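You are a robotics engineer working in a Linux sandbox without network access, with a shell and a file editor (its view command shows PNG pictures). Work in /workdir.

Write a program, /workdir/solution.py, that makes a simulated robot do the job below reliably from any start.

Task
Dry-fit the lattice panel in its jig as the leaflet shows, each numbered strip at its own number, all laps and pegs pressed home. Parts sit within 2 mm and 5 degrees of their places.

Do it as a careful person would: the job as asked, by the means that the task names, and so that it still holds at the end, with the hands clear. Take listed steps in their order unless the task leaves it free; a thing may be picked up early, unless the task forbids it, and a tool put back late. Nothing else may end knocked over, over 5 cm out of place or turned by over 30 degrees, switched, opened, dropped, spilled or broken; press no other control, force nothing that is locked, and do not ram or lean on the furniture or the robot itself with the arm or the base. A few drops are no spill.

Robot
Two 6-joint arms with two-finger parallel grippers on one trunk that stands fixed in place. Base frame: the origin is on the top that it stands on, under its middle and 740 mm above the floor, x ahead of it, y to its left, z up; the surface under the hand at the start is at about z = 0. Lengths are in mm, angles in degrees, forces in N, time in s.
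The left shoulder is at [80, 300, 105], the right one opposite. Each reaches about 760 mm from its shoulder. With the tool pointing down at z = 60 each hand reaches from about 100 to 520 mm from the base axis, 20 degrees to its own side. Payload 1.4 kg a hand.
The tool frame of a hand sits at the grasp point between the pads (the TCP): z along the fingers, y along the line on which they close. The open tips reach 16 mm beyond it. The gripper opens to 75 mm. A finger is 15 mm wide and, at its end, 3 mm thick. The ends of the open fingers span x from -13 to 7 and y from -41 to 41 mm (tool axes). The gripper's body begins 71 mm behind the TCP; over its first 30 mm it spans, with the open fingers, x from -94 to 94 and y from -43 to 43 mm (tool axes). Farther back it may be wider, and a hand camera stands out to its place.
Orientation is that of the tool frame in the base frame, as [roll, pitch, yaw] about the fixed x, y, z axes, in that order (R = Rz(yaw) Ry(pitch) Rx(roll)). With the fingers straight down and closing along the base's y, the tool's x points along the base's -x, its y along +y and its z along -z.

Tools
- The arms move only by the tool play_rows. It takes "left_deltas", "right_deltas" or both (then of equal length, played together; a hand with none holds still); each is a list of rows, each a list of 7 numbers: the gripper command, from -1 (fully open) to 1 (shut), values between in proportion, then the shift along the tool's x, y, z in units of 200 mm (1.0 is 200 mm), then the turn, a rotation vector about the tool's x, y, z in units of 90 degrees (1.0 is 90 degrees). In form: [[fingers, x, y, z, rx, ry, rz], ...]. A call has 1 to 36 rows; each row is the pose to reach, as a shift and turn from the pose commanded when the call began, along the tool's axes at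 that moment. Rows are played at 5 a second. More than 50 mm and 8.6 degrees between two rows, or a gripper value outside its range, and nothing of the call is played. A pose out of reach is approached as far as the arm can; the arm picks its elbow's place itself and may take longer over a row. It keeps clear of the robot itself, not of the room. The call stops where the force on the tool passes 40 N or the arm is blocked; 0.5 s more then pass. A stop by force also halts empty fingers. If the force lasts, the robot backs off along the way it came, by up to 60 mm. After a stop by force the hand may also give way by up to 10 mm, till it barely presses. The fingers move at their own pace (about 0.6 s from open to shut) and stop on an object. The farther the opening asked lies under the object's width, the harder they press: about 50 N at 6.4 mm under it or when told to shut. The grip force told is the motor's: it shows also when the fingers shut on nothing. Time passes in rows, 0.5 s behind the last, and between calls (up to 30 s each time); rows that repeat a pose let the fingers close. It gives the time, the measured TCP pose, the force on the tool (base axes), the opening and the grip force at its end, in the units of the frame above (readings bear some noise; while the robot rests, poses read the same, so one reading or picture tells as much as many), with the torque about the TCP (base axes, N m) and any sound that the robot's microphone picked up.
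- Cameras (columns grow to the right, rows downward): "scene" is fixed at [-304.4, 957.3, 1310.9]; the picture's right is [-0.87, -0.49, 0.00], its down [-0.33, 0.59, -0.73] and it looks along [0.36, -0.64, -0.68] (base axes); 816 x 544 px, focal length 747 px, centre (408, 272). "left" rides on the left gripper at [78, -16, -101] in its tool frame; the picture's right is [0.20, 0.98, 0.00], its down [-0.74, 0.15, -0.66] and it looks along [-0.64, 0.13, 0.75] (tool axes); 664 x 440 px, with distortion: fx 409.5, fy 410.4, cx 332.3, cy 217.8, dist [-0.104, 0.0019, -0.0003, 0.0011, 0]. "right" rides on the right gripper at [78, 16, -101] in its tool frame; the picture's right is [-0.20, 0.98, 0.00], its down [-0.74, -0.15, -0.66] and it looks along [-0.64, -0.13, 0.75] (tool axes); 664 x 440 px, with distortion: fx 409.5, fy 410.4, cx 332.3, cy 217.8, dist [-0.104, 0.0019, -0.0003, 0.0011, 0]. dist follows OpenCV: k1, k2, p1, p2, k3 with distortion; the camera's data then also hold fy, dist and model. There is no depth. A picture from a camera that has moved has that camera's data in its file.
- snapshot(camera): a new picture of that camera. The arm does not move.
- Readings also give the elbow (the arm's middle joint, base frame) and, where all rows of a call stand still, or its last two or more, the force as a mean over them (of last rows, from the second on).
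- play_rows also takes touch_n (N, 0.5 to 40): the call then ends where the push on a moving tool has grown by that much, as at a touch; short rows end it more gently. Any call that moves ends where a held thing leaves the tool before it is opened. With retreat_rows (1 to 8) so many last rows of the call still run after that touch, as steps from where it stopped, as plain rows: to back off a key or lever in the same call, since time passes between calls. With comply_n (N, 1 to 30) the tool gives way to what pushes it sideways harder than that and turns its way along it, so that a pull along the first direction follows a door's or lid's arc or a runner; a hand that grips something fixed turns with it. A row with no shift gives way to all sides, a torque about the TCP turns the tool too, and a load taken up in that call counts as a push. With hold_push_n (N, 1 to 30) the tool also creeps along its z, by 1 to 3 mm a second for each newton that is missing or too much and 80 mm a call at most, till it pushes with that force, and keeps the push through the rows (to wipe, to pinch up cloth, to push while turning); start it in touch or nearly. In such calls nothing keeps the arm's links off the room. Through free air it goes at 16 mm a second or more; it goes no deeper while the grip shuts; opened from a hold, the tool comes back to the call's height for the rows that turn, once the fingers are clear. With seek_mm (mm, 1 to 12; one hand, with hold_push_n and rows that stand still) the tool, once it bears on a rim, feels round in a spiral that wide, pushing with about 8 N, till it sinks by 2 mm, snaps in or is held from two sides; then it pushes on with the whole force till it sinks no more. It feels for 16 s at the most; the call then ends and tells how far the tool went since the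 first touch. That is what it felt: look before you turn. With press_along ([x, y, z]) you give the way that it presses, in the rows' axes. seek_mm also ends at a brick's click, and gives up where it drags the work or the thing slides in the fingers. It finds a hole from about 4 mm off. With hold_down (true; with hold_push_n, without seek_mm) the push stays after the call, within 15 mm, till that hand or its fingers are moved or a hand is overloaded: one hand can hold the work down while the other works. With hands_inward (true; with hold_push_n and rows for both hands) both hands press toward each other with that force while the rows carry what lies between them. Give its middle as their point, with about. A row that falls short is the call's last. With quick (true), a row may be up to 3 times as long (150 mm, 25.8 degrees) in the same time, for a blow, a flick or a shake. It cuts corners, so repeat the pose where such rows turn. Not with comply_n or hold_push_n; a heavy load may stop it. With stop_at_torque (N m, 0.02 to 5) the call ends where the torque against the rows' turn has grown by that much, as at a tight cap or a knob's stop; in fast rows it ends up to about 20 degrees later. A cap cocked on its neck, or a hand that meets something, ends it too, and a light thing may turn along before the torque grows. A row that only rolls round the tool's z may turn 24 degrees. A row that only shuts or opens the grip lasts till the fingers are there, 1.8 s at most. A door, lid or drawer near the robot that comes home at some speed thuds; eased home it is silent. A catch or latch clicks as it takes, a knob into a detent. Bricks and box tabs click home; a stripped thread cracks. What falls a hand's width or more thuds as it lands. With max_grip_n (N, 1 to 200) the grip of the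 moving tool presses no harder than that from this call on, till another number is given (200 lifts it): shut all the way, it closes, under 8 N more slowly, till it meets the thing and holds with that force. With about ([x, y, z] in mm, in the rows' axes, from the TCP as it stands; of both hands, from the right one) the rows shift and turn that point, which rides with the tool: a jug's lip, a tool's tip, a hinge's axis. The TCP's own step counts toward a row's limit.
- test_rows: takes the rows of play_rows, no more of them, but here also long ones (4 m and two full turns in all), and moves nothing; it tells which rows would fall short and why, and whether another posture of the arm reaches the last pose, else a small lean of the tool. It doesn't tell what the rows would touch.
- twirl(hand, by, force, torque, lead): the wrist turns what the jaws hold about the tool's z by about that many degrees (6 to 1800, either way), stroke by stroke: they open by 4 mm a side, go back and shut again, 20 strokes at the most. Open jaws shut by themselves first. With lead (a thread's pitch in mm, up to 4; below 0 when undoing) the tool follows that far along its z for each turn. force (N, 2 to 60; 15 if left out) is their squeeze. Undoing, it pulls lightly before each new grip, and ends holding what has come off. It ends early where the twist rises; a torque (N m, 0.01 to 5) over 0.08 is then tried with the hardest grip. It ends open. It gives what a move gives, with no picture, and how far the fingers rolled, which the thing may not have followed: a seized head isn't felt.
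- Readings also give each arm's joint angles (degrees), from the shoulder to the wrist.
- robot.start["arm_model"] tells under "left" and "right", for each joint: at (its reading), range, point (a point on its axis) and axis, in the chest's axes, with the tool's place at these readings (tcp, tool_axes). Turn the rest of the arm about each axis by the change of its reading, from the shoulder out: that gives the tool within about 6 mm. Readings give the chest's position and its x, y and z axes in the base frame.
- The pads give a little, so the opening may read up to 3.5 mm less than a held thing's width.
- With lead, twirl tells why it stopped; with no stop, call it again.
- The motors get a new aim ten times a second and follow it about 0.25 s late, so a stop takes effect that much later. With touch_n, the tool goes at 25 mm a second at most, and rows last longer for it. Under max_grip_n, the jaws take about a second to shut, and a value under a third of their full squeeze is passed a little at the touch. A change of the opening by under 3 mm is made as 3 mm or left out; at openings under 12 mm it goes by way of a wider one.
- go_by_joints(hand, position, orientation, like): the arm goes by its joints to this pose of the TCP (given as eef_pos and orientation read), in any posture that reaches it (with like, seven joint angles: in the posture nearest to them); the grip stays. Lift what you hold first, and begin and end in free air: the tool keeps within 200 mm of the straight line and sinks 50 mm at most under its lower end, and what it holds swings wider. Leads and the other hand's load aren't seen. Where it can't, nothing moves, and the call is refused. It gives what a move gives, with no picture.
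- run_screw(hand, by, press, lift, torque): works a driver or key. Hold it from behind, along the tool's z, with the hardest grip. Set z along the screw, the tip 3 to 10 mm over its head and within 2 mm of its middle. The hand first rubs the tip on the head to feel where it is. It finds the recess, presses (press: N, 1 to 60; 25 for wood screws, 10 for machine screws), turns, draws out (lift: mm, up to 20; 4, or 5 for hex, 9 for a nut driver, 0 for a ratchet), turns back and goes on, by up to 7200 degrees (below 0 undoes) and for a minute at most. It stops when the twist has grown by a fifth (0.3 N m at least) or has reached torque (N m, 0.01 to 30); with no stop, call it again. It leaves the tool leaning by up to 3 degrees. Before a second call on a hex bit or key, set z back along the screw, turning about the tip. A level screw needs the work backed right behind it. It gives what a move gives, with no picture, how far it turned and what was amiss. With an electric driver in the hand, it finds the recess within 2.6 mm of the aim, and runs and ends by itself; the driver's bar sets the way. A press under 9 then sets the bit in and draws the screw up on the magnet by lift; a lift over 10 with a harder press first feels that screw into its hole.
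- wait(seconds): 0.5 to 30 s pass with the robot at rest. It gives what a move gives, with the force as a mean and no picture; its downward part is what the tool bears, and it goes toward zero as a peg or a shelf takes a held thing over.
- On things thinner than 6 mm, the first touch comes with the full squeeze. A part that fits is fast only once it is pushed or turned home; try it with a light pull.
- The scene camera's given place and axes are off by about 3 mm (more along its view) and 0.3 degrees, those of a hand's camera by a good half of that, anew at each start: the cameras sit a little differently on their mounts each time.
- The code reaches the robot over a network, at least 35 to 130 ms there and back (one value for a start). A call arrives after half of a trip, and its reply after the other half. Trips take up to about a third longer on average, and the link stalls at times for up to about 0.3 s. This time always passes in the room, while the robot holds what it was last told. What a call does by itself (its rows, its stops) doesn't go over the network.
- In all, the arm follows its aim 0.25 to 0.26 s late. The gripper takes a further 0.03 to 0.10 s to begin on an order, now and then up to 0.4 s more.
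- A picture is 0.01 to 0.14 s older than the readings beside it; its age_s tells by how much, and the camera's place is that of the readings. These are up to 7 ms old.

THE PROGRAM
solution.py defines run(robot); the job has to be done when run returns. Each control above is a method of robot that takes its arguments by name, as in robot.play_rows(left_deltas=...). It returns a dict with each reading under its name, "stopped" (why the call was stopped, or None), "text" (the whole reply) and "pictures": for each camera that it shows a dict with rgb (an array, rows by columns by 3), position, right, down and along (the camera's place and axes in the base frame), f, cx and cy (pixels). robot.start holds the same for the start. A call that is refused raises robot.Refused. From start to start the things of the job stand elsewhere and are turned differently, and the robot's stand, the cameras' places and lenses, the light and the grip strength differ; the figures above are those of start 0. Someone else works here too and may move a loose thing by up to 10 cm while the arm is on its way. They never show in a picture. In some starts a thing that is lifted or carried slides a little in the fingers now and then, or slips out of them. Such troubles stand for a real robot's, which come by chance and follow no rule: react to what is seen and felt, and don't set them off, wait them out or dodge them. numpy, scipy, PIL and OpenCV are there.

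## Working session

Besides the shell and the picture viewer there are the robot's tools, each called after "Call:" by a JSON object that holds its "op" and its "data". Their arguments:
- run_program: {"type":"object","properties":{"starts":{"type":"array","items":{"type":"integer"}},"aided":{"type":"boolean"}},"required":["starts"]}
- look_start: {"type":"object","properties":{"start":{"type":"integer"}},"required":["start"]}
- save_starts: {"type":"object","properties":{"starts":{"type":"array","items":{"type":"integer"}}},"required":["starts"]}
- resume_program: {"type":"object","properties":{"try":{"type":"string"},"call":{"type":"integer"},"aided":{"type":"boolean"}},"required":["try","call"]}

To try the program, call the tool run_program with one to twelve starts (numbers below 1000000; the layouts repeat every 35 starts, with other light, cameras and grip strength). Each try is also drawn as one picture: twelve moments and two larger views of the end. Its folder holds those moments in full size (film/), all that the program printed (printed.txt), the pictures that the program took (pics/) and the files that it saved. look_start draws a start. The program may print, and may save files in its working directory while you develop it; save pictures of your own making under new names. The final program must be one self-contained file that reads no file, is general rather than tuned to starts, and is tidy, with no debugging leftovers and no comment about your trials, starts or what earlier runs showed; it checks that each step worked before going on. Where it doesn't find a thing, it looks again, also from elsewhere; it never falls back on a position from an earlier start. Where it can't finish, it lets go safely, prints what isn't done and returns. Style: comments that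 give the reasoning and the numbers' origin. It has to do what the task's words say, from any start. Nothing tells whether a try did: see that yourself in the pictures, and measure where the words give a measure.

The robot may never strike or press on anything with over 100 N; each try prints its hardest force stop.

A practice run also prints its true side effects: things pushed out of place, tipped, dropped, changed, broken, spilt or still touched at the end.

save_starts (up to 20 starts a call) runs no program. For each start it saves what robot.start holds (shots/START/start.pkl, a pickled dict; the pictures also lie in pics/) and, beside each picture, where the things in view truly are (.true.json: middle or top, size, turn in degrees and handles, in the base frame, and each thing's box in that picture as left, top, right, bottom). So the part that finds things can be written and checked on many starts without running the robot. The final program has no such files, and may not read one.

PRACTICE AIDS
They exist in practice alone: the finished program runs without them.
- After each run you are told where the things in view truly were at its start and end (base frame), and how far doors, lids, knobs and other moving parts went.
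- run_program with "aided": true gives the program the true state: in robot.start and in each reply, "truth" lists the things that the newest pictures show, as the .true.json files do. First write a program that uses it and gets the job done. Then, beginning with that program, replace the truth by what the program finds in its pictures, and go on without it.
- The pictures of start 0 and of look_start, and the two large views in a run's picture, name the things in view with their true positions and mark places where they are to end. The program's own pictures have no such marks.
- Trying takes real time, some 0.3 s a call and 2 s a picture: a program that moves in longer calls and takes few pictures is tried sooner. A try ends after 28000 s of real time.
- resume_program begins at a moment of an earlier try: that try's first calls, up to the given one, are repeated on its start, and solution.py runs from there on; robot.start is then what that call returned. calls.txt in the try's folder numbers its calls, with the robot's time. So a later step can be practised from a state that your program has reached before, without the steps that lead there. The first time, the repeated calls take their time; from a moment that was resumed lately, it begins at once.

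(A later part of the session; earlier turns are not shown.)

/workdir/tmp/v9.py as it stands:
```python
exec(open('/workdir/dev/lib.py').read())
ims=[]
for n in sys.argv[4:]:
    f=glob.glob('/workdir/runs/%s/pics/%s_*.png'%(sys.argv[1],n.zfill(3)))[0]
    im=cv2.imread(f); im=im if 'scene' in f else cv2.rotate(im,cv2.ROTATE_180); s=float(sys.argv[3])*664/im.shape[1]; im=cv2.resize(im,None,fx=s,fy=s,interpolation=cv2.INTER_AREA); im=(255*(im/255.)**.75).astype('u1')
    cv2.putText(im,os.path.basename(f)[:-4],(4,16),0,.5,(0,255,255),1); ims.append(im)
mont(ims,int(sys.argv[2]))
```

Call:
{"op": "run_program", "data": {"starts": [124,125,126,127,128,129,130,131,132,133,134,135]}}

```text
start 124: the program ran to its end; ended at 1316 s after 700 calls; force stops 0; side effects: none; picture: runs/049_start124/film.png
truly, at the start (base frame, mm): frame stile middle [234.0, -476.0, 8.0], turned 8.0 degrees; frame rail middle [95.0, -698.0, 8.0], turned -57.0 degrees; frame stile middle [351.0, -555.0, 8.0], turned -2.0 degrees; numbered cross strip middle [59.0, 113.0, 9.0], turned 154.0 degrees; numbered cross strip middle [203.0, 55.0, 16.0], turned -90.0 degrees; numbered cross strip middle [244.0, 55.0, 16.0], turned -90.0 degrees; numbered cross strip middle [285.0, 55.0, 16.0], turned -90.0 degrees; numbered cross strip middle [326.0, 55.0, 16.0], turned -90.0 degrees; numbered cross strip middle [367.0, 55.0, 16.0], turned -90.0 degrees; numbered cross strip middle [408.0, 55.0, 16.0], turned -90.0 degrees; long notched strip middle [411.0, -235.0, 16.0], turned -90.0 degrees; long notched strip middle [449.0, -235.0, 16.0], turned -90.0 degrees; corner peg middle [217.0, 170.0, 23.0], turned -90.0 degrees; corner peg middle [262.0, 170.0, 23.0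], turned -90.0 degrees; corner peg middle [307.0, 170.0, 23.0], turned -90.0 degrees; corner peg middle [352.0, 170.0, 23.0], turned -90.0 degrees
truly, at the end (base frame, mm): frame stile middle [327.0, -235.0, 20.0], turned 90.0 degrees; frame rail middle [259.0, -392.0, 20.0], turned 0.0 degrees; frame stile middle [193.0, -235.0, 20.0], turned -90.0 degrees; frame rail middle [259.0, -78.0, 20.0], turned 180.0 degrees; numbered cross strip middle [259.0, -234.0, 21.0], turned 0.0 degrees; numbered cross strip middle [259.0, -126.0, 21.0], turned -180.0 degrees; numbered cross strip middle [259.0, -306.0, 21.0], turned -180.0 degrees; numbered cross strip middle [259.0, -198.0, 21.0], turned -180.0 degrees; numbered cross strip middle [259.0, -342.0, 21.0], turned -180.0 degrees; numbered cross strip middle [259.0, -162.0, 21.0], turned -180.0 degrees; numbered cross strip middle [259.0, -270.0, 21.0], turned -180.0 degrees; long notched strip middle [277.0, -235.0, 21.0], turned -90.0 degrees; long notched strip middle [241.0, -235.0, 21.0], turned -90.0 degrees; corner peg middle [326.0, -392.0, 30.0], turned 178.0 degrees; corner peg middle [192.0, -392.0, 30.0], turned 137.0 degrees; corner peg middle [192.0, -78.0, 30.0], turned -130.0 degrees
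The panel is fitted.

start 125: the program ran to its end; ended at 1543 s after 808 calls; force stops 0; side effects: none; picture: runs/049_start125/film.png
truly, at the start (base frame, mm): frame stile middle [374.0, -453.0, 8.0], turned -173.0 degrees; frame rail middle [393.0, -648.0, 8.0], turned -96.0 degrees; frame stile middle [468.0, -527.0, 8.0], turned 178.0 degrees; frame rail middle [528.0, -652.0, 8.0], turned -46.0 degrees; numbered cross strip middle [101.0, 98.0, 9.0], turned 88.0 degrees; numbered cross strip middle [253.0, 105.0, 16.0], turned -90.0 degrees; numbered cross strip middle [306.0, 189.0, 9.0], turned -4.0 degrees; numbered cross strip middle [335.0, 105.0, 16.0], turned -90.0 degrees; numbered cross strip middle [376.0, 105.0, 16.0], turned -90.0 degrees; numbered cross strip middle [417.0, 105.0, 16.0], turned -90.0 degrees; numbered cross strip middle [458.0, 105.0, 16.0], turned -90.0 degrees; long notched strip middle [461.0, -185.0, 16.0], turned -90.0 degrees; long notched strip middle [499.0, -185.0, 16.0], turned -90.0 degrees; corner peg middle [267.0, 220.0, 23.0], turned -90.0 degrees; corner peg middle [312.0, 220.0, 23.0], turned -90.0 degrees; corner peg middle [357.0, 220.0, 23.0], turned -90.0 degrees
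truly, at the end (base frame, mm): frame stile middle [377.0, -185.0, 20.0], turned 90.0 degrees; frame rail middle [310.0, -342.0, 20.0], turned 0.0 degrees; frame stile middle [243.0, -185.0, 20.0], turned -90.0 degrees; frame rail middle [310.0, -28.0, 20.0], turned -180.0 degrees; numbered cross strip middle [310.0, -185.0, 21.0], turned 0.0 degrees; numbered cross strip middle [310.0, -77.0, 21.0], turned -180.0 degrees; numbered cross strip middle [310.0, -257.0, 21.0], turned -180.0 degrees; numbered cross strip middle [310.0, -149.0, 21.0], turned -180.0 degrees; numbered cross strip middle [310.0, -293.0, 21.0], turned -180.0 degrees; numbered cross strip middle [310.0, -113.0, 21.0], turned 0.0 degrees; numbered cross strip middle [310.0, -221.0, 21.0], turned -180.0 degrees; long notched strip middle [328.0, -184.0, 21.0], turned -90.0 degrees; long notched strip middle [292.0, -185.0, 21.0], turned -90.0 degrees; corner peg middle [377.0, -342.0, 30.0], turned 156.0 degrees; corner peg middle [243.0, -342.0, 30.0], turned 135.0 degrees; corner peg middle [377.0, -27.0, 30.0], turned -121.0 degrees
The panel is fitted.

start 126: the program ran to its end; ended at 1713 s after 890 calls; force stops 0; side effects: none; picture: runs/049_start126/film.png
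truly, at the start (base frame, mm): frame stile middle [271.0, -441.0, 8.0], turned 1.0 degrees; frame rail middle [40.0, -544.0, 8.0], turned 76.0 degrees; frame stile middle [264.0, -504.0, 8.0], turned 0.0 degrees; frame rail middle [352.0, -662.0, 8.0], turned -128.0 degrees; numbered cross strip middle [-75.0, -68.0, 9.0], turned 96.0 degrees; numbered cross strip middle [67.0, -40.0, 9.0], turned 84.0 degrees; numbered cross strip middle [232.0, 13.0, 9.0], turned -177.0 degrees; numbered cross strip middle [235.0, 105.0, 16.0], turned -90.0 degrees; numbered cross strip middle [276.0, 105.0, 16.0], turned -90.0 degrees; numbered cross strip middle [317.0, 105.0, 16.0], turned -90.0 degrees; numbered cross strip middle [358.0, 105.0, 16.0], turned -90.0 degrees; long notched strip middle [361.0, -185.0, 16.0], turned -90.0 degrees; long notched strip middle [399.0, -185.0, 16.0], turned -90.0 degrees; corner peg middle [167.0, 220.0, 23.0], turned -90.0 degrees; corner peg middle [212.0, 220.0, 23.0], turned -90.0 degrees; corner peg middle [257.0, 220.0, 23.0], turned -90.0 degrees
truly, at the end (base frame, mm): frame stile middle [143.0, -185.0, 20.0], turned -90.0 degrees; frame rail middle [210.0, -28.0, 20.0], turned 180.0 degrees; frame stile middle [277.0, -185.0, 20.0], turned 90.0 degrees; frame rail middle [210.0, -342.0, 20.0], turned 0.0 degrees; numbered cross strip middle [210.0, -186.0, 21.0], turned 0.0 degrees; numbered cross strip middle [210.0, -78.0, 21.0], turned -180.0 degrees; numbered cross strip middle [210.0, -258.0, 21.0], turned -180.0 degrees; numbered cross strip middle [210.0, -150.0, 21.0], turned -180.0 degrees; numbered cross strip middle [210.0, -294.0, 21.0], turned 0.0 degrees; numbered cross strip middle [210.0, -114.0,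 21.0], turned -180.0 degrees; numbered cross strip middle [210.0, -222.0, 21.0], turned -180.0 degrees; long notched strip middle [228.0, -185.0, 21.0], turned -90.0 degrees; long notched strip middle [192.0, -185.0, 21.0], turned -90.0 degrees; corner peg middle [143.0, -342.0, 30.0], turned -132.0 degrees; corner peg middle [143.0, -28.0, 30.0], turned -160.0 degrees; leaflet middle [521.0, -174.0, 133.0], turned -89.0 degrees
Setback: stopped in row 6 (right hand): the held thing left the tool; the commanded pose is now the measured one.
Setback: stopped in row 6 (right hand): the held thing left the tool; the commanded pose is now the measured one.
The panel is fitted.

start 127: the program ran to its end; ended at 199 s after 72 calls; force stops 0; side effects: none; picture: runs/049_start127/film.png
truly, at the start (base frame, mm): frame stile middle [98.0, -470.0, 8.0], turned 8.0 degrees; frame rail middle [141.0, -711.0, 8.0], turned -157.0 degrees; frame stile middle [243.0, -565.0, 8.0], turned 8.0 degrees; numbered cross strip middle [-92.0, 25.0, 9.0], turned -72.0 degrees; numbered cross strip middle [103.0, 55.0, 16.0], turned -90.0 degrees; numbered cross strip middle [144.0, 55.0, 16.0], turned -90.0 degrees; numbered cross strip middle [185.0, 55.0, 16.0], turned -90.0 degrees; numbered cross strip middle [226.0, 55.0, 16.0], turned -90.0 degrees; numbered cross strip middle [267.0, 55.0, 16.0], turned -90.0 degrees; numbered cross strip middle [308.0, 55.0, 16.0], turned -90.0 degrees; long notched strip middle [283.0, -200.0, 9.0], turned 92.0 degrees; long notched strip middle [349.0, -235.0, 16.0], turned -90.0 degrees; corner peg middle [117.0, 170.0, 23.0], turned -90.0 degrees; corner peg middle [162.0, 170.0, 23.0], turned -90.0 degrees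; corner peg middle [207.0, 170.0, 23.0], turned -90.0 degrees; corner peg middle [252.0, 170.0, 23.0], turned -90.0 degrees
truly, at the end (base frame, mm): frame stile middle [98.0, -470.0, 8.0], turned 8.0 degrees; frame rail middle [141.0, -711.0, 8.0], turned -157.0 degrees; frame stile middle [243.0, -565.0, 8.0], turned 8.0 degrees; frame rail middle [359.0, -704.0, 8.0], turned -34.0 degrees; numbered cross strip middle [-92.0, 25.0, 9.0], turned -72.0 degrees; numbered cross strip middle [103.0, 55.0, 16.0], turned -90.0 degrees; numbered cross strip middle [144.0, 55.0, 16.0], turned -90.0 degrees; numbered cross strip middle [185.0, 55.0, 16.0], turned -90.0 degrees; numbered cross strip middle [226.0, 55.0, 16.0], turned -90.0 degrees; numbered cross strip middle [267.0, 55.0, 16.0], turned -90.0 degrees; numbered cross strip middle [308.0, 55.0, 16.0], turned -90.0 degrees; long notched strip middle [283.0, -200.0, 9.0], turned 92.0 degrees; long notched strip middle [349.0, -235.0, 16.0], turned -90.0 degrees; corner peg middle [117.0, 170.0, 23.0], turned -90.0 degrees; corner peg middle [162.0, 170.0, 23.0], turned -90.0 degrees; corner peg middle [207.0, 170.0, 23.0], turned -90.0 degrees
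Giving up: an arm's foot stands in the place of the near stile.
Not done: stile (far), stile (near), rail (right), rail (left), peg (far right), peg (near right), peg (far left), peg (near left), cross strip (1), cross strip (2), cross strip (3), cross strip (4), cross strip (5), cross strip (6), cross strip (7), long strip (far), long strip (near).

start 128: the program ran to its end; ended at 1690 s after 898 calls; force stops 0; side effects: none; picture: runs/049_start128/film.png
truly, at the start (base frame, mm): frame stile middle [286.0, -426.0, 8.0], turned 3.0 degrees; frame rail middle [22.0, -554.0, 8.0], turned 111.0 degrees; frame stile middle [338.0, -508.0, 8.0], turned 179.0 degrees; frame rail middle [239.0, -644.0, 8.0], turned 101.0 degrees; numbered cross strip middle [-36.0, 74.0, 9.0], turned -170.0 degrees; numbered cross strip middle [67.0, 175.0, 9.0], turned 0.0 degrees; numbered cross strip middle [194.0, 105.0, 16.0], turned -90.0 degrees; numbered cross strip middle [235.0, 105.0, 16.0], turned -90.0 degrees; numbered cross strip middle [276.0, 105.0, 16.0], turned -90.0 degrees; numbered cross strip middle [317.0, 105.0, 16.0], turned -90.0 degrees; numbered cross strip middle [358.0, 105.0, 16.0], turned -90.0 degrees; long notched strip middle [361.0, -185.0, 16.0], turned -90.0 degrees; long notched strip middle [399.0, -185.0, 16.0], turned -90.0 degrees; corner peg middle [168.0, 220.0, 23.0], turned -90.0 degrees; corner peg middle [213.0, 220.0, 23.0], turned -90.0 degrees; corner peg middle [258.0, 220.0, 23.0], turned -90.0 degrees
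truly, at the end (base frame, mm): frame stile middle [277.0, -185.0, 20.0], turned 90.0 degrees; frame rail middle [210.0, -342.0, 20.0], turned 0.0 degrees; frame stile middle [143.0, -185.0, 20.0], turned -90.0 degrees; frame rail middle [209.0, -28.0, 20.0], turned -180.0 degrees; numbered cross strip middle [209.0, -185.0, 21.0], turned 180.0 degrees; numbered cross strip middle [209.0, -77.0, 21.0], turned 180.0 degrees; numbered cross strip middle [209.0, -257.0, 21.0], turned 180.0 degrees; numbered cross strip middle [209.0, -149.0, 21.0], turned 180.0 degrees; numbered cross strip middle [209.0, -293.0, 21.0], turned 0.0 degrees; numbered cross strip middle [209.0, -113.0, 21.0], turned 180.0 degrees; numbered cross strip middle [209.0, -221.0, 21.0], turned 180.0 degrees; long notched strip middle [227.0, -185.0, 21.0], turned -90.0 degrees; long notched strip middle [191.0, -185.0, 21.0], turned -90.0 degrees; corner peg middle [142.0, -28.0, 30.0], turned -141.0 degrees; corner peg middle [276.0, -28.0, 30.0], turned -131.0 degrees; star knob middle [260.0, 478.0, 12.0], turned -90.0 degrees
Trying again, as the rail has caught on a stile.
The panel is fitted.

start 129: the program ran to its end; ended at 1545 s after 788 calls; force stops 0; side effects: none; picture: runs/049_start129/film.png
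truly, at the start (base frame, mm): frame stile middle [395.0, -290.0, 8.0], turned -4.0 degrees; frame rail middle [135.0, -456.0, 8.0], turned 68.0 degrees; frame stile middle [470.0, -372.0, 8.0], turned 3.0 degrees; frame rail middle [528.0, -497.0, 8.0], turned 151.0 degrees; numbered cross strip middle [88.0, 94.0, 9.0], turned 144.0 degrees; numbered cross strip middle [253.0, 255.0, 16.0], turned -90.0 degrees; numbered cross strip middle [294.0, 255.0, 16.0], turned -90.0 degrees; numbered cross strip middle [335.0, 255.0, 16.0], turned -90.0 degrees; numbered cross strip middle [376.0, 255.0, 16.0], turned -90.0 degrees; numbered cross strip middle [417.0, 255.0, 16.0], turned -90.0 degrees; numbered cross strip middle [458.0, 255.0, 16.0], turned -90.0 degrees; long notched strip middle [461.0, -35.0, 16.0], turned -90.0 degrees; long notched strip middle [499.0, -35.0, 16.0], turned -90.0 degrees; corner peg middle [267.0, 370.0, 23.0], turned -90.0 degrees; corner peg middle [312.0, 370.0, 23.0], turned -90.0 degrees; corner peg middle [357.0, 370.0, 23.0], turned -90.0 degrees
truly, at the end (base frame, mm): frame stile middle [377.0, -35.0, 20.0], turned 90.0 degrees; frame rail middle [310.0, -192.0, 20.0], turned 0.0 degrees; frame stile middle [243.0, -35.0, 20.0], turned -90.0 degrees; frame rail middle [310.0, 122.0, 20.0], turned 180.0 degrees; numbered cross strip middle [310.0, -36.0, 21.0], turned 0.0 degrees; numbered cross strip middle [310.0, 72.0, 21.0], turned 0.0 degrees; numbered cross strip middle [310.0, -108.0, 21.0], turned 0.0 degrees; numbered cross strip middle [310.0, 0.0, 21.0], turned 0.0 degrees; numbered cross strip middle [310.0, -144.0, 21.0], turned 0.0 degrees; numbered cross strip middle [310.0, 36.0, 21.0], turned 0.0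 degrees; numbered cross strip middle [310.0, -72.0, 21.0], turned 0.0 degrees; long notched strip middle [328.0, -36.0, 21.0], turned -90.0 degrees; long notched strip middle [292.0, -36.0, 21.0], turned -90.0 degrees; corner peg middle [242.0, 122.0, 30.0], turned -150.0 degrees; corner peg middle [243.0, -192.0, 30.0], turned -168.0 degrees; corner peg middle [377.0, 121.0, 30.0], turned -130.0 degrees
The panel is fitted.

start 130: the program ran to its end; ended at 1845 s after 932 calls; force stops 1, the hardest at 40 N; side effects: none; picture: runs/049_start130/film.png
truly, at the start (base frame, mm): frame stile middle [310.0, -421.0, 8.0], turned -2.0 degrees; frame rail middle [319.0, -635.0, 8.0], turned 1.0 degrees; frame stile middle [371.0, -483.0, 8.0], turned 0.0 degrees; frame rail middle [500.0, -657.0, 8.0], turned 153.0 degrees; numbered cross strip middle [109.0, 121.0, 9.0], turned 56.0 degrees; numbered cross strip middle [253.0, 105.0, 16.0], turned -90.0 degrees; numbered cross strip middle [294.0, 105.0, 16.0], turned -90.0 degrees; numbered cross strip middle [335.0, 105.0, 16.0], turned -90.0 degrees; numbered cross strip middle [376.0, 105.0, 16.0], turned -90.0 degrees; numbered cross strip middle [417.0, 105.0, 16.0], turned -90.0 degrees; numbered cross strip middle [458.0, 105.0, 16.0], turned -90.0 degrees; long notched strip middle [461.0, -185.0, 16.0], turned -90.0 degrees; long notched strip middle [499.0, -185.0, 16.0], turned -90.0 degrees; corner peg middle [267.0, 220.0, 23.0], turned -90.0 degrees; corner peg middle [357.0, 220.0, 23.0], turned -90.0 degrees; corner peg middle [402.0, 220.0, 23.0], turned -90.0 degrees
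truly, at the end (base frame, mm): frame stile middle [377.0, -185.0, 20.0], turned 90.0 degrees; frame rail middle [310.0, -342.0, 20.0], turned 0.0 degrees; frame stile middle [243.0, -185.0, 20.0], turned -90.0 degrees; frame rail middle [310.0, -28.0, 20.0], turned -180.0 degrees; numbered cross strip middle [310.0, -185.0, 21.0], turned 0.0 degrees; numbered cross strip middle [310.0, -77.0, 21.0], turned 0.0 degrees; numbered cross strip middle [310.0, -257.0, 21.0], turned -180.0 degrees; numbered cross strip middle [310.0, -149.0, 21.0], turned -180.0 degrees; numbered cross strip middle [310.0, -293.0, 21.0], turned -180.0 degrees; numbered cross strip middle [310.0, -113.0, 21.0], turned 0.0 degrees; numbered cross strip middle [310.0, -221.0, 21.0], turned -180.0 degrees; long notched strip middle [328.0, -185.0, 21.0], turned -90.0 degrees; long notched strip middle [115.0, 1.0, 9.0], turned -90.0 degrees; corner peg middle [377.0, -342.0, 30.0], turned 166.0 degrees; corner peg middle [243.0, -342.0, 30.0], turned 150.0 degrees; corner peg middle [377.0, -28.0, 30.0], turned -123.0 degrees
Trying again, as the long strip is stuck 10 mm over its place.
Trying again, as the long strip is stuck 9 mm over its place.
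Trying again, as the long strip is stuck 21 mm over its place.
Setback: the long strip is stuck 8 mm over its place.
Setback: something is in the way of the long strip.
Setback: something is in the way of the long strip.
Setback: something is in the way of the long strip.
Setback: something is in the way of the long strip.
Setback: something is in the way of the long strip.
Setback: something is in the way of the long strip.
Setback: something is in the way of the long strip.
Setback: something is in the way of the long strip.
Setback: something is in the way of the long strip.
Setback: something is in the way of the long strip.
Giving up: the long strips could not be fitted.
Setback: something is in the way of the long strip.
Setback: something is in the way of the long strip.
Setback: something is in the way of the long strip.
Not done: long strip (near).

start 131: the program ran to its end; ended at 1584 s after 804 calls; force stops 0; side effects: none; picture: runs/049_start131/film.png
truly, at the start (base frame, mm): frame stile middle [267.0, -426.0, 8.0], turned 2.0 degrees; frame rail middle [244.0, -567.0, 8.0], turned 2.0 degrees; frame stile middle [110.0, -496.0, 8.0], turned -179.0 degrees; frame rail middle [483.0, -644.0, 8.0], turned -173.0 degrees; numbered cross strip middle [90.0, 75.0, 9.0], turned -104.0 degrees; numbered cross strip middle [253.0, 105.0, 16.0], turned -90.0 degrees; numbered cross strip middle [294.0, 105.0, 16.0], turned -90.0 degrees; numbered cross strip middle [335.0, 105.0, 16.0], turned -90.0 degrees; numbered cross strip middle [376.0, 105.0, 16.0], turned -90.0 degrees; numbered cross strip middle [417.0, 105.0, 16.0], turned -90.0 degrees; numbered cross strip middle [458.0, 105.0, 16.0], turned -90.0 degrees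; long notched strip middle [461.0, -185.0, 16.0], turned -90.0 degrees; long notched strip middle [499.0, -185.0, 16.0], turned -90.0 degrees; corner peg middle [267.0, 220.0, 23.0], turned -90.0 degrees; corner peg middle [312.0, 220.0, 23.0], turned -90.0 degrees; corner peg middle [357.0, 220.0, 23.0], turned -90.0 degrees
truly, at the end (base frame, mm): frame stile middle [243.0, -185.0, 20.0], turned -90.0 degrees; frame rail middle [309.0, -342.0, 20.0], turned 0.0 degrees; frame stile middle [377.0, -185.0, 20.0], turned 90.0 degrees; frame rail middle [309.0, -28.0, 20.0], turned 180.0 degrees; numbered cross strip middle [309.0, -185.0, 21.0], turned 180.0 degrees; numbered cross strip middle [309.0, -77.0, 21.0], turned 0.0 degrees; numbered cross strip middle [309.0, -257.0, 21.0], turned 180.0 degrees; numbered cross strip middle [309.0, -149.0, 21.0], turned 180.0 degrees; numbered cross strip middle [309.0, -293.0, 21.0], turned 180.0 degrees; numbered cross strip middle [309.0, -113.0, 21.0], turned 0.0 degrees; numbered cross strip middle [309.0, -221.0, 21.0], turned 180.0 degrees; long notched strip middle [328.0, -185.0, 21.0], turned -90.0 degrees; long notched strip middle [291.0, -185.0, 21.0], turned -90.0 degrees; corner peg middle [376.0, -28.0, 30.0], turned -130.0 degrees; corner peg middle [242.0, -28.0, 30.0], turned -140.0 degrees; hold-down arm middle [255.0, 488.0, 16.0], turned -90.0 degrees
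Trying again, as the rail has caught on a stile.
The panel is fitted.

start 132: the program ran to its end; ended at 1432 s after 757 calls; force stops 0; side effects: none; picture: runs/049_start132/film.png
truly, at the start (base frame, mm): frame stile middle [330.0, -131.0, 8.0], turned -4.0 degrees; frame rail middle [189.0, -345.0, 8.0], turned 64.0 degrees; frame stile middle [360.0, -196.0, 8.0], turned 2.0 degrees; frame rail middle [491.0, -314.0, 8.0], turned 21.0 degrees; numbered cross strip middle [156.0, 522.0, 9.0], turned -162.0 degrees; numbered cross strip middle [253.0, 405.0, 16.0], turned -90.0 degrees; numbered cross strip middle [311.0, 322.0, 9.0], turned 8.0 degrees; numbered cross strip middle [335.0, 405.0, 16.0], turned -90.0 degrees; numbered cross strip middle [376.0, 405.0, 16.0], turned -90.0 degrees; numbered cross strip middle [417.0, 405.0, 16.0], turned -90.0 degrees; numbered cross strip middle [458.0, 405.0, 16.0], turned -90.0 degrees; long notched strip middle [461.0, 115.0, 16.0], turned -90.0 degrees; long notched strip middle [499.0, 115.0, 16.0], turned -90.0 degrees; corner peg middle [267.0, 520.0, 23.0], turned -90.0 degrees; corner peg middle [312.0, 520.0, 23.0], turned -90.0 degrees; corner peg middle [357.0, 520.0, 23.0], turned -90.0 degrees
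truly, at the end (base frame, mm): frame stile middle [377.0, 115.0, 20.0], turned 90.0 degrees; frame rail middle [310.0, 272.0, 20.0], turned -180.0 degrees; frame stile middle [243.0, 115.0, 20.0], turned -90.0 degrees; frame rail middle [310.0, -42.0, 20.0], turned 0.0 degrees; numbered cross strip middle [310.0, 115.0, 21.0], turned 180.0 degrees; numbered cross strip middle [310.0, 223.0, 21.0], turned 180.0 degrees; numbered cross strip middle [310.0, 43.0, 21.0], turned 0.0 degrees; numbered cross strip middle [310.0, 151.0, 21.0], turned 180.0 degrees; numbered cross strip middle [310.0, 7.0, 21.0], turned 180.0 degrees; numbered cross strip middle [310.0, 187.0, 21.0], turned 180.0 degrees; numbered cross strip middle [310.0, 79.0, 21.0], turned 0.0 degrees; long notched strip middle [328.0, 115.0, 21.0], turned -90.0 degrees; long notched strip middle [292.0, 115.0, 21.0], turned -90.0 degrees; corner peg middle [377.0, -42.0, 30.0], turned 168.0 degrees; corner peg middle [243.0, -42.0, 30.0], turned 172.0 degrees; corner peg middle [377.0, 272.0, 30.0], turned -136.0 degrees
The panel is fitted.

start 133: the program ran to its end; ended at 1895 s after 945 calls; force stops 0; side effects: none; picture: runs/049_start133/film.png
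truly, at the start (base frame, mm): frame stile middle [272.0, -673.0, 8.0], turned -13.0 degrees; frame rail middle [179.0, -554.0, 8.0], turned -4.0 degrees; frame stile middle [487.0, -483.0, 8.0], turned 5.0 degrees; frame rail middle [493.0, -572.0, 8.0], turned 10.0 degrees; numbered cross strip middle [142.0, -20.0, 9.0], turned -156.0 degrees; numbered cross strip middle [294.0, 105.0, 16.0], turned -90.0 degrees; numbered cross strip middle [335.0, 105.0, 16.0], turned -90.0 degrees; numbered cross strip middle [376.0, 105.0, 16.0], turned -90.0 degrees; numbered cross strip middle [417.0, 105.0, 16.0], turned -90.0 degrees; numbered cross strip middle [582.0, 70.0, 9.0], turned 173.0 degrees; long notched strip middle [461.0, -185.0, 16.0], turned -90.0 degrees; long notched strip middle [499.0, -185.0, 16.0], turned -90.0 degrees; corner peg middle [267.0, 220.0, 23.0], turned -90.0 degrees; corner peg middle [312.0, 220.0, 23.0], turned -90.0 degrees; corner peg middle [357.0, 220.0, 23.0], turned -90.0 degrees; corner peg middle [402.0, 220.0, 23.0], turned -90.0 degrees
truly, at the end (base frame, mm): frame stile middle [243.0, -185.0, 20.0], turned -90.0 degrees; frame rail middle [310.0, -342.0, 20.0], turned 0.0 degrees; frame stile middle [377.0, -185.0, 20.0], turned 90.0 degrees; frame rail middle [311.0, -28.0, 20.0], turned -180.0 degrees; numbered cross strip middle [311.0, -76.0, 21.0], turned 0.0 degrees; numbered cross strip middle [311.0, -112.0, 21.0], turned 0.0 degrees; long notched strip middle [328.0, -185.0, 21.0], turned -90.0 degrees; corner peg middle [377.0, -28.0, 30.0], turned -130.0 degrees; hold-down arm middle [255.0, 488.0, 16.0], turned -90.0 degrees; star knob middle [360.0, 478.0, 12.0], turned -90.0 degrees; star knob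 middle [360.0, 553.0, 12.0], turned -90.0 degrees; star knob middle [435.0, 478.0, 12.0], turned -90.0 degrees; star knob middle [435.0, 553.0, 12.0], turned -90.0 degrees
Setback: stopped in row 22 (right hand): the held thing left the tool; the commanded pose is now the measured one.
Trying again, as the long strip is stuck 4 mm over its place.
Trying again, as the long strip is stuck 4 mm over its place.
The panel is fitted.

start 134: the program ran to its end; ended at 1594 s after 819 calls; force stops 0; side effects: none; picture: runs/049_start134/film.png
truly, at the start (base frame, mm): frame stile middle [310.0, -380.0, 8.0], turned 0.0 degrees; frame rail middle [226.0, -571.0, 8.0], turned 156.0 degrees; frame stile middle [81.0, -450.0, 8.0], turned 0.0 degrees; frame rail middle [565.0, -546.0, 8.0], turned -125.0 degrees; numbered cross strip middle [162.0, 155.0, 16.0], turned -90.0 degrees; numbered cross strip middle [203.0, 155.0, 16.0], turned -90.0 degrees; numbered cross strip middle [268.0, 69.0, 9.0], turned 171.0 degrees; numbered cross strip middle [285.0, 155.0, 16.0], turned -90.0 degrees; numbered cross strip middle [326.0, 155.0, 16.0], turned -90.0 degrees; numbered cross strip middle [367.0, 155.0, 16.0], turned -90.0 degrees; numbered cross strip middle [408.0, 155.0, 16.0], turned -90.0 degrees; long notched strip middle [411.0, -135.0, 16.0], turned -90.0 degrees; long notched strip middle [449.0, -135.0, 16.0], turned -90.0 degrees; corner peg middle [262.0, 270.0, 23.0], turned -90.0 degrees; corner peg middle [307.0, 270.0, 23.0], turned -90.0 degrees; corner peg middle [352.0, 270.0, 23.0], turned -90.0 degrees
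truly, at the end (base frame, mm): frame stile middle [327.0, -135.0, 20.0], turned 90.0 degrees; frame rail middle [259.0, -292.0, 20.0], turned 0.0 degrees; frame stile middle [193.0, -135.0, 20.0], turned -90.0 degrees; frame rail middle [260.0, 22.0, 20.0], turned -180.0 degrees; numbered cross strip middle [260.0, -135.0, 21.0], turned 180.0 degrees; numbered cross strip middle [260.0, -27.0, 21.0], turned 0.0 degrees; numbered cross strip middle [259.0, -207.0, 21.0], turned 180.0 degrees; numbered cross strip middle [260.0, -99.0, 21.0], turned 0.0 degrees; numbered cross strip middle [259.0, -243.0, 21.0], turned 180.0 degrees; numbered cross strip middle [260.0, -63.0, 21.0], turned 0.0 degrees; numbered cross strip middle [260.0, -171.0, 21.0], turned 180.0 degrees; long notched strip middle [278.0, -135.0, 21.0], turned -90.0 degrees; long notched strip middle [241.0, -135.0, 21.0], turned -90.0 degrees; corner peg middle [193.0, 22.0, 30.0], turned -171.0 degrees; corner peg middle [326.0, -292.0, 30.0], turned 141.0 degrees; corner peg middle [327.0, 22.0, 30.0], turned -130.0 degrees
Setback: something is in the way of the rail.
The panel is fitted.

start 135: the program ran to its end; ended at 1586 s after 783 calls; force stops 0; side effects: none; picture: runs/049_start135/film.png
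truly, at the start (base frame, mm): frame stile middle [351.0, -280.0, 8.0], turned -1.0 degrees; frame rail middle [317.0, -521.0, 8.0], turned -97.0 degrees; frame stile middle [356.0, -348.0, 8.0], turned 1.0 degrees; frame rail middle [610.0, -463.0, 8.0], turned 140.0 degrees; numbered cross strip middle [44.0, 94.0, 9.0], turned -10.0 degrees; numbered cross strip middle [253.0, 255.0, 16.0], turned -90.0 degrees; numbered cross strip middle [294.0, 255.0, 16.0], turned -90.0 degrees; numbered cross strip middle [335.0, 255.0, 16.0], turned -90.0 degrees; numbered cross strip middle [376.0, 255.0, 16.0], turned -90.0 degrees; numbered cross strip middle [421.0, 176.0, 9.0], turned 177.0 degrees; numbered cross strip middle [458.0, 255.0, 16.0], turned -90.0 degrees; long notched strip middle [461.0, -35.0, 16.0], turned -90.0 degrees; long notched strip middle [499.0, -35.0, 16.0], turned -90.0 degrees; corner peg middle [357.0, 370.0, 23.0], turned -90.0 degrees; corner peg middle [402.0, 370.0, 23.0], turned -90.0 degrees; leaflet middle [624.0, -35.0, 133.0], turned -90.0 degrees
truly, at the end (base frame, mm): frame stile middle [377.0, -35.0, 20.0], turned 90.0 degrees; frame rail middle [310.0, -192.0, 20.0], turned 0.0 degrees; frame stile middle [243.0, -35.0, 20.0], turned -90.0 degrees; frame rail middle [310.0, 122.0, 20.0], turned -180.0 degrees; numbered cross strip middle [310.0, -35.0, 21.0], turned 0.0 degrees; numbered cross strip middle [310.0, 73.0, 21.0], turned 0.0 degrees; numbered cross strip middle [310.0, -107.0, 21.0], turned 0.0 degrees; numbered cross strip middle [310.0, 1.0, 21.0], turned 0.0 degrees; numbered cross strip middle [310.0, -143.0, 21.0], turned 0.0 degrees; numbered cross strip middle [310.0, 37.0, 21.0], turned 180.0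 degrees; numbered cross strip middle [310.0, -71.0, 21.0], turned 0.0 degrees; long notched strip middle [328.0, -35.0, 21.0], turned -90.0 degrees; long notched strip middle [292.0, -35.0, 21.0], turned -90.0 degrees; corner peg middle [243.0, 122.0, 30.0], turned -149.0 degrees; corner peg middle [377.0, 122.0, 30.0], turned -130.0 degrees; corner peg middle [243.0, -192.0, 30.0], turned 162.0 degrees
Setback: the rail is not where it was.
The panel is fitted.
```

```bash
cd /workdir; mkdir -p keep; for s in 130 133 134; do cp -r runs/049_start$s/pics keep/049_start$s; done; ls runs/049_start130 | tr '\n' ' '; ls runs/049_start130/pics | grep png | sort -n | tail -32 | tr '\n' ' '; grep -n -v "play_rows$\|snapshot$\|go_by_joints$\|test_rows$" runs/049_start130/calls.txt | head
```

```text
calls.txt film film.png pics printed.txt solution.py 674_left.png 680_right.png 683_right.png 688_right.png 691_right.png 694_right.png 698_right.png 701_right.png 704_right.png 707_right.png 712_right.png 719_right.png 723_right.png 742_right.png 749_right.png 752_right.png 777_right.png 808_right.png 831_right.png 856_right.png 867_right.png 877_right.png 887_right.png 897_right.png 908_right.png 918_right.png 928_right.png 938_right.png 948_right.png 958_right.png 969_right.png 980_right.png 
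```

```bash
cd /workdir && python3 tmp/v9.py 049_start130 3 0.75 723 752 777 808 831 856
```

```text
(no output)
```

View /workdir/tmp/a.png

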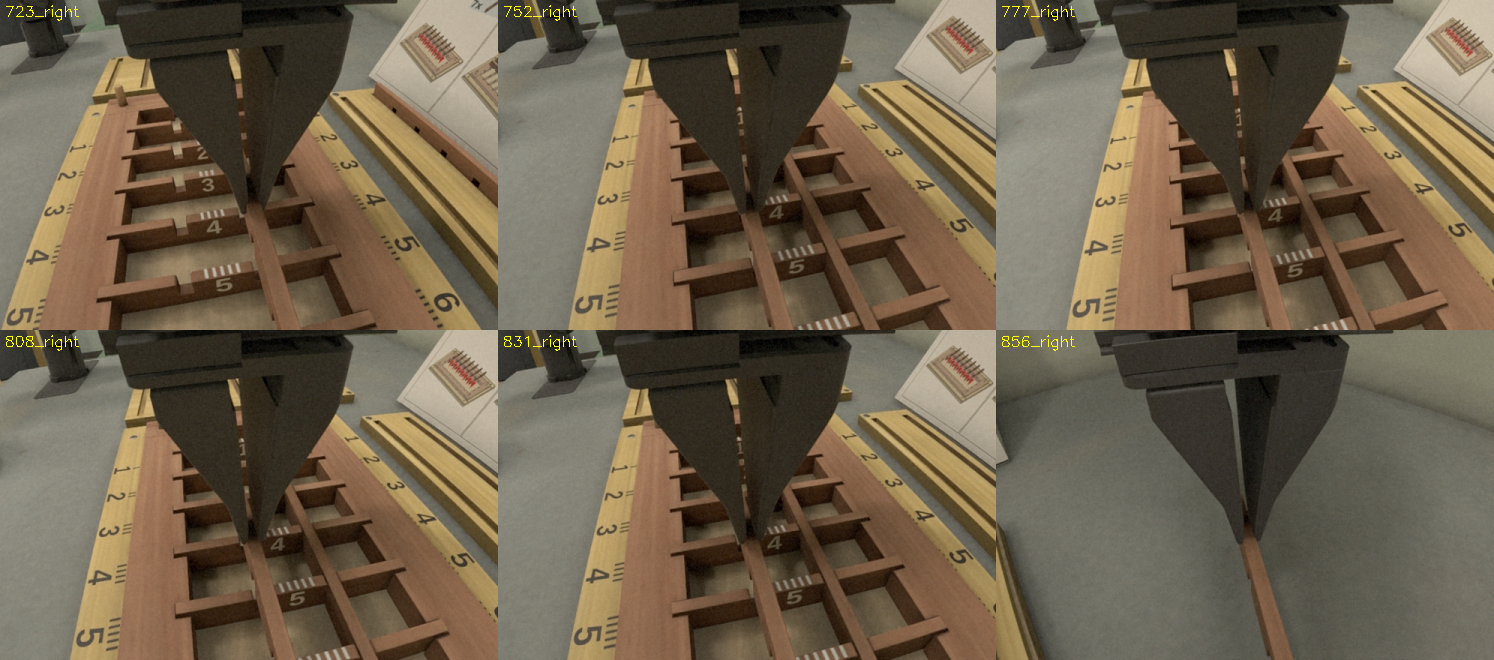

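```bash
cd /workdir && cat > solution.py <<'EOF'
def run(robot):
    r=robot.snapshot(camera='right'); s=robot.start
    print([s.get(k) for k in ('right_eef_pos','right_orientation','right_contact_force','right_opening')])
    for t in r['truth']:
        if 'long' in t['name'] or 'cross' in t['name'] and abs(t['centre'][2]-21)>.5: print(t['name'][:5],t['centre'],t['yaw'],t.get('tilt'),t.get('foot_top_z'))
EOF
awk '$1>=700 && $1<=812 {printf "%s:%s%s ", $1, int($2), ($4=="play_rows"?"":substr($4,1,1))}' runs/049_start130/calls.txt
```

```text
700:1357 701:1358 702:1362 703:1367 704:1371 705:1375 706:1379 707:1380 708:1381 709:1386 710:1390 711:1396 712:1398 713:1399 714:1404 715:1405 716:1407 717:1408 718:1409g 719:1409s 720:1410 721:1412 722:1413 723:1414 724:1418 725:1423 726:1427 727:1431 728:1435 729:1439 730:1441 731:1442 732:1446 733:1450 734:1454 735:1459 736:1463 737:1464 738:1465 739:1469 740:1475 741:1480 742:1482 743:1482 744:1489 745:1490 746:1492 747:1493 748:1494g 749:1494s 750:1495 751:1496 752:1497 753:1499 754:1503 755:1507 756:1512 757:1516 758:1520 759:1521 760:1522 761:1526 762:1530 763:1535 764:1536 765:1537 766:1543 767:1544 768:1546 769:1547 770:1548g 771:1548s 772:1549 773:1550 774:1552 775:1553 776:1554 777:1555 778:1559 779:1564 780:1568 781:1572 782:1576 783:1577 784:1578 785:1583 786:1588 787:1594 788:1595 789:1596 790:1601 791:1602 792:1604 793:1614 794:1614g 795:1614s 796:1616 797:1618 798:1619 799:1620 800:1621 801:1622 802:1624 803:1634 804:1635 805:1636g 806:1636s 807:1638 808:1639 809:1641 810:1642 811:1643 812:1644 
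```

Call:
{"op": "resume_program", "data": {"try": "049_start130", "call": 695, "aided": true}}

```text
start 130: the program ran to its end; ended at 1352 s after 1 calls; force stops 1, the hardest at 40 N; side effects: panel long1 is still touched; picture: runs/050_start130/film.png
truly, at the start (base frame, mm): frame stile middle [310.0, -421.0, 8.0], turned -2.0 degrees; frame rail middle [319.0, -635.0, 8.0], turned 1.0 degrees; frame stile middle [371.0, -483.0, 8.0], turned 0.0 degrees; frame rail middle [500.0, -657.0, 8.0], turned 153.0 degrees; numbered cross strip middle [109.0, 121.0, 9.0], turned 56.0 degrees; numbered cross strip middle [253.0, 105.0, 16.0], turned -90.0 degrees; numbered cross strip middle [294.0, 105.0, 16.0], turned -90.0 degrees; numbered cross strip middle [335.0, 105.0, 16.0], turned -90.0 degrees; numbered cross strip middle [376.0, 105.0, 16.0], turned -90.0 degrees; numbered cross strip middle [417.0, 105.0, 16.0], turned -90.0 degrees; numbered cross strip middle [458.0, 105.0, 16.0], turned -90.0 degrees; long notched strip middle [461.0, -185.0, 16.0], turned -90.0 degrees; long notched strip middle [499.0, -185.0, 16.0], turned -90.0 degrees; corner peg middle [267.0, 220.0, 23.0], turned -90.0 degrees; corner peg middle [357.0, 220.0, 23.0], turned -90.0 degrees; corner peg middle [402.0, 220.0, 23.0], turned -90.0 degrees
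truly, at the end (base frame, mm): frame stile middle [377.0, -185.0, 20.0], turned 90.0 degrees; frame rail middle [310.0, -342.0, 20.0], turned 0.0 degrees; frame stile middle [243.0, -185.0, 20.0], turned -90.0 degrees; frame rail middle [310.0, -28.0, 20.0], turned 180.0 degrees; numbered cross strip middle [310.0, -186.0, 21.0], turned 0.0 degrees; numbered cross strip middle [310.0, -78.0, 21.0], turned 0.0 degrees; numbered cross strip middle [310.0, -258.0, 21.0], turned 180.0 degrees; numbered cross strip middle [310.0, -150.0, 21.0], turned 180.0 degrees; numbered cross strip middle [310.0, -294.0, 21.0], turned 180.0 degrees; numbered cross strip middle [310.0, -114.0, 21.0], turned 0.0 degrees; numbered cross strip middle [310.0, -222.0, 21.0], turned 180.0 degrees; long notched strip middle [328.0, -186.0, 21.0], turned -90.0 degrees; long notched strip middle [291.0, -186.0, 42.0], turned -90.0 degrees; corner peg middle [376.0, -28.0, 30.0], turned -123.0 degrees; corner peg middle [242.0, -28.0, 30.0], turned -140.0 degrees; leaflet middle [624.0, -185.0, 133.0], turned -90.0 degrees
[[293.3, -208.1, 65.9], [179.4, 8.2, -89.6], [0.0, 0.5, 0.0], 4.6]
long  [328.0, -186.0, 21.0] -90.0 0 [12.0, 30.0]
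long  [291.0, -186.0, 42.0] -90.0 0 [33.0, 51.0]
```

Call:
{"op": "resume_program", "data": {"try": "049_start130", "call": 714, "aided": true}}

```text
start 130: the program ran to its end; ended at 1405 s after 1 calls; force stops 0; side effects: panel long1 is still touched; picture: runs/051_start130/film.png
truly, at the start (base frame, mm): frame stile middle [310.0, -421.0, 8.0], turned -2.0 degrees; frame rail middle [319.0, -635.0, 8.0], turned 1.0 degrees; frame stile middle [371.0, -483.0, 8.0], turned 0.0 degrees; frame rail middle [500.0, -657.0, 8.0], turned 153.0 degrees; numbered cross strip middle [109.0, 121.0, 9.0], turned 56.0 degrees; numbered cross strip middle [253.0, 105.0, 16.0], turned -90.0 degrees; numbered cross strip middle [294.0, 105.0, 16.0], turned -90.0 degrees; numbered cross strip middle [335.0, 105.0, 16.0], turned -90.0 degrees; numbered cross strip middle [376.0, 105.0, 16.0], turned -90.0 degrees; numbered cross strip middle [417.0, 105.0, 16.0], turned -90.0 degrees; numbered cross strip middle [458.0, 105.0, 16.0], turned -90.0 degrees; long notched strip middle [461.0, -185.0, 16.0], turned -90.0 degrees; long notched strip middle [499.0, -185.0, 16.0], turned -90.0 degrees; corner peg middle [267.0, 220.0, 23.0], turned -90.0 degrees; corner peg middle [357.0, 220.0, 23.0], turned -90.0 degrees; corner peg middle [402.0, 220.0, 23.0], turned -90.0 degrees
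truly, at the end (base frame, mm): frame stile middle [377.0, -185.0, 20.0], turned 90.0 degrees; frame rail middle [310.0, -342.0, 20.0], turned 0.0 degrees; frame stile middle [243.0, -185.0, 20.0], turned -90.0 degrees; frame rail middle [311.0, -28.0, 20.0], turned 180.0 degrees; numbered cross strip middle [310.0, -185.0, 21.0], turned 0.0 degrees; numbered cross strip middle [311.0, -77.0, 21.0], turned 0.0 degrees; numbered cross strip middle [310.0, -257.0, 21.0], turned -180.0 degrees; numbered cross strip middle [311.0, -149.0, 21.0], turned -180.0 degrees; numbered cross strip middle [310.0, -293.0, 21.0], turned -180.0 degrees; numbered cross strip middle [311.0, -113.0, 21.0], turned 0.0 degrees; numbered cross strip middle [310.0, -221.0, 21.0], turned -180.0 degrees; long notched strip middle [328.0, -185.0, 21.0], turned -90.0 degrees; long notched strip middle [292.0, -185.0, 21.0], turned -90.0 degrees; corner peg middle [377.0, -28.0, 30.0], turned -123.0 degrees; corner peg middle [243.0, -28.0, 30.0], turned -140.0 degrees; hold-down arm middle [255.0, 488.0, 16.0], turned -90.0 degrees
[[293.6, -207.0, 44.3], [179.6, 7.5, -89.6], [0.1, -1.3, 3.1], 4.6]
long  [328.0, -185.0, 21.0] -90.0 0 [12.0, 30.0]
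long  [292.0, -185.0, 21.0] -90.0 0 [12.0, 30.0]
```

Call:
{"op": "resume_program", "data": {"try": "049_start130", "call": 795, "aided": true}}

```text
start 130: the program ran to its end; ended at 1615 s after 1 calls; force stops 0; side effects: panel long1 is still touched; picture: runs/052_start130/film.png
truly, at the start (base frame, mm): frame stile middle [310.0, -421.0, 8.0], turned -2.0 degrees; frame rail middle [319.0, -635.0, 8.0], turned 1.0 degrees; frame stile middle [371.0, -483.0, 8.0], turned 0.0 degrees; frame rail middle [500.0, -657.0, 8.0], turned 153.0 degrees; numbered cross strip middle [109.0, 121.0, 9.0], turned 56.0 degrees; numbered cross strip middle [253.0, 105.0, 16.0], turned -90.0 degrees; numbered cross strip middle [294.0, 105.0, 16.0], turned -90.0 degrees; numbered cross strip middle [335.0, 105.0, 16.0], turned -90.0 degrees; numbered cross strip middle [376.0, 105.0, 16.0], turned -90.0 degrees; numbered cross strip middle [417.0, 105.0, 16.0], turned -90.0 degrees; numbered cross strip middle [458.0, 105.0, 16.0], turned -90.0 degrees; long notched strip middle [461.0, -185.0, 16.0], turned -90.0 degrees; long notched strip middle [499.0, -185.0, 16.0], turned -90.0 degrees; corner peg middle [267.0, 220.0, 23.0], turned -90.0 degrees; corner peg middle [357.0, 220.0, 23.0], turned -90.0 degrees; corner peg middle [402.0, 220.0, 23.0], turned -90.0 degrees
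truly, at the end (base frame, mm): frame stile middle [377.0, -185.0, 20.0], turned 90.0 degrees; frame rail middle [310.0, -342.0, 20.0], turned 0.0 degrees; frame stile middle [243.0, -185.0, 20.0], turned -90.0 degrees; frame rail middle [310.0, -28.0, 20.0], turned -180.0 degrees; numbered cross strip middle [310.0, -185.0, 21.0], turned 0.0 degrees; numbered cross strip middle [310.0, -77.0, 21.0], turned 0.0 degrees; numbered cross strip middle [310.0, -257.0, 21.0], turned -180.0 degrees; numbered cross strip middle [310.0, -149.0, 21.0], turned -180.0 degrees; numbered cross strip middle [310.0, -293.0, 21.0], turned -180.0 degrees; numbered cross strip middle [310.0, -113.0, 21.0], turned 0.0 degrees; numbered cross strip middle [310.0, -221.0, 21.0], turned -180.0 degrees; long notched strip middle [328.0, -185.0, 21.0], turned -90.0 degrees; long notched strip middle [291.0, -485.0, 33.0], turned 150.0 degrees; corner peg middle [377.0, -28.0, 30.0], turned -123.0 degrees; corner peg middle [243.0, -28.0, 30.0], turned -140.0 degrees; hold-down arm middle [255.0, 488.0, 16.0], turned -90.0 degrees
[[273.2, -473.1, 54.5], [-177.8, 8.7, 150.6], [-0.1, 0.6, 0.2], 4.6]
long  [328.0, -185.0, 21.0] -90.0 0 [12.0, 30.0]
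long  [291.0, -485.0, 33.0] 150.0 0 [23.0, 43.0]
```

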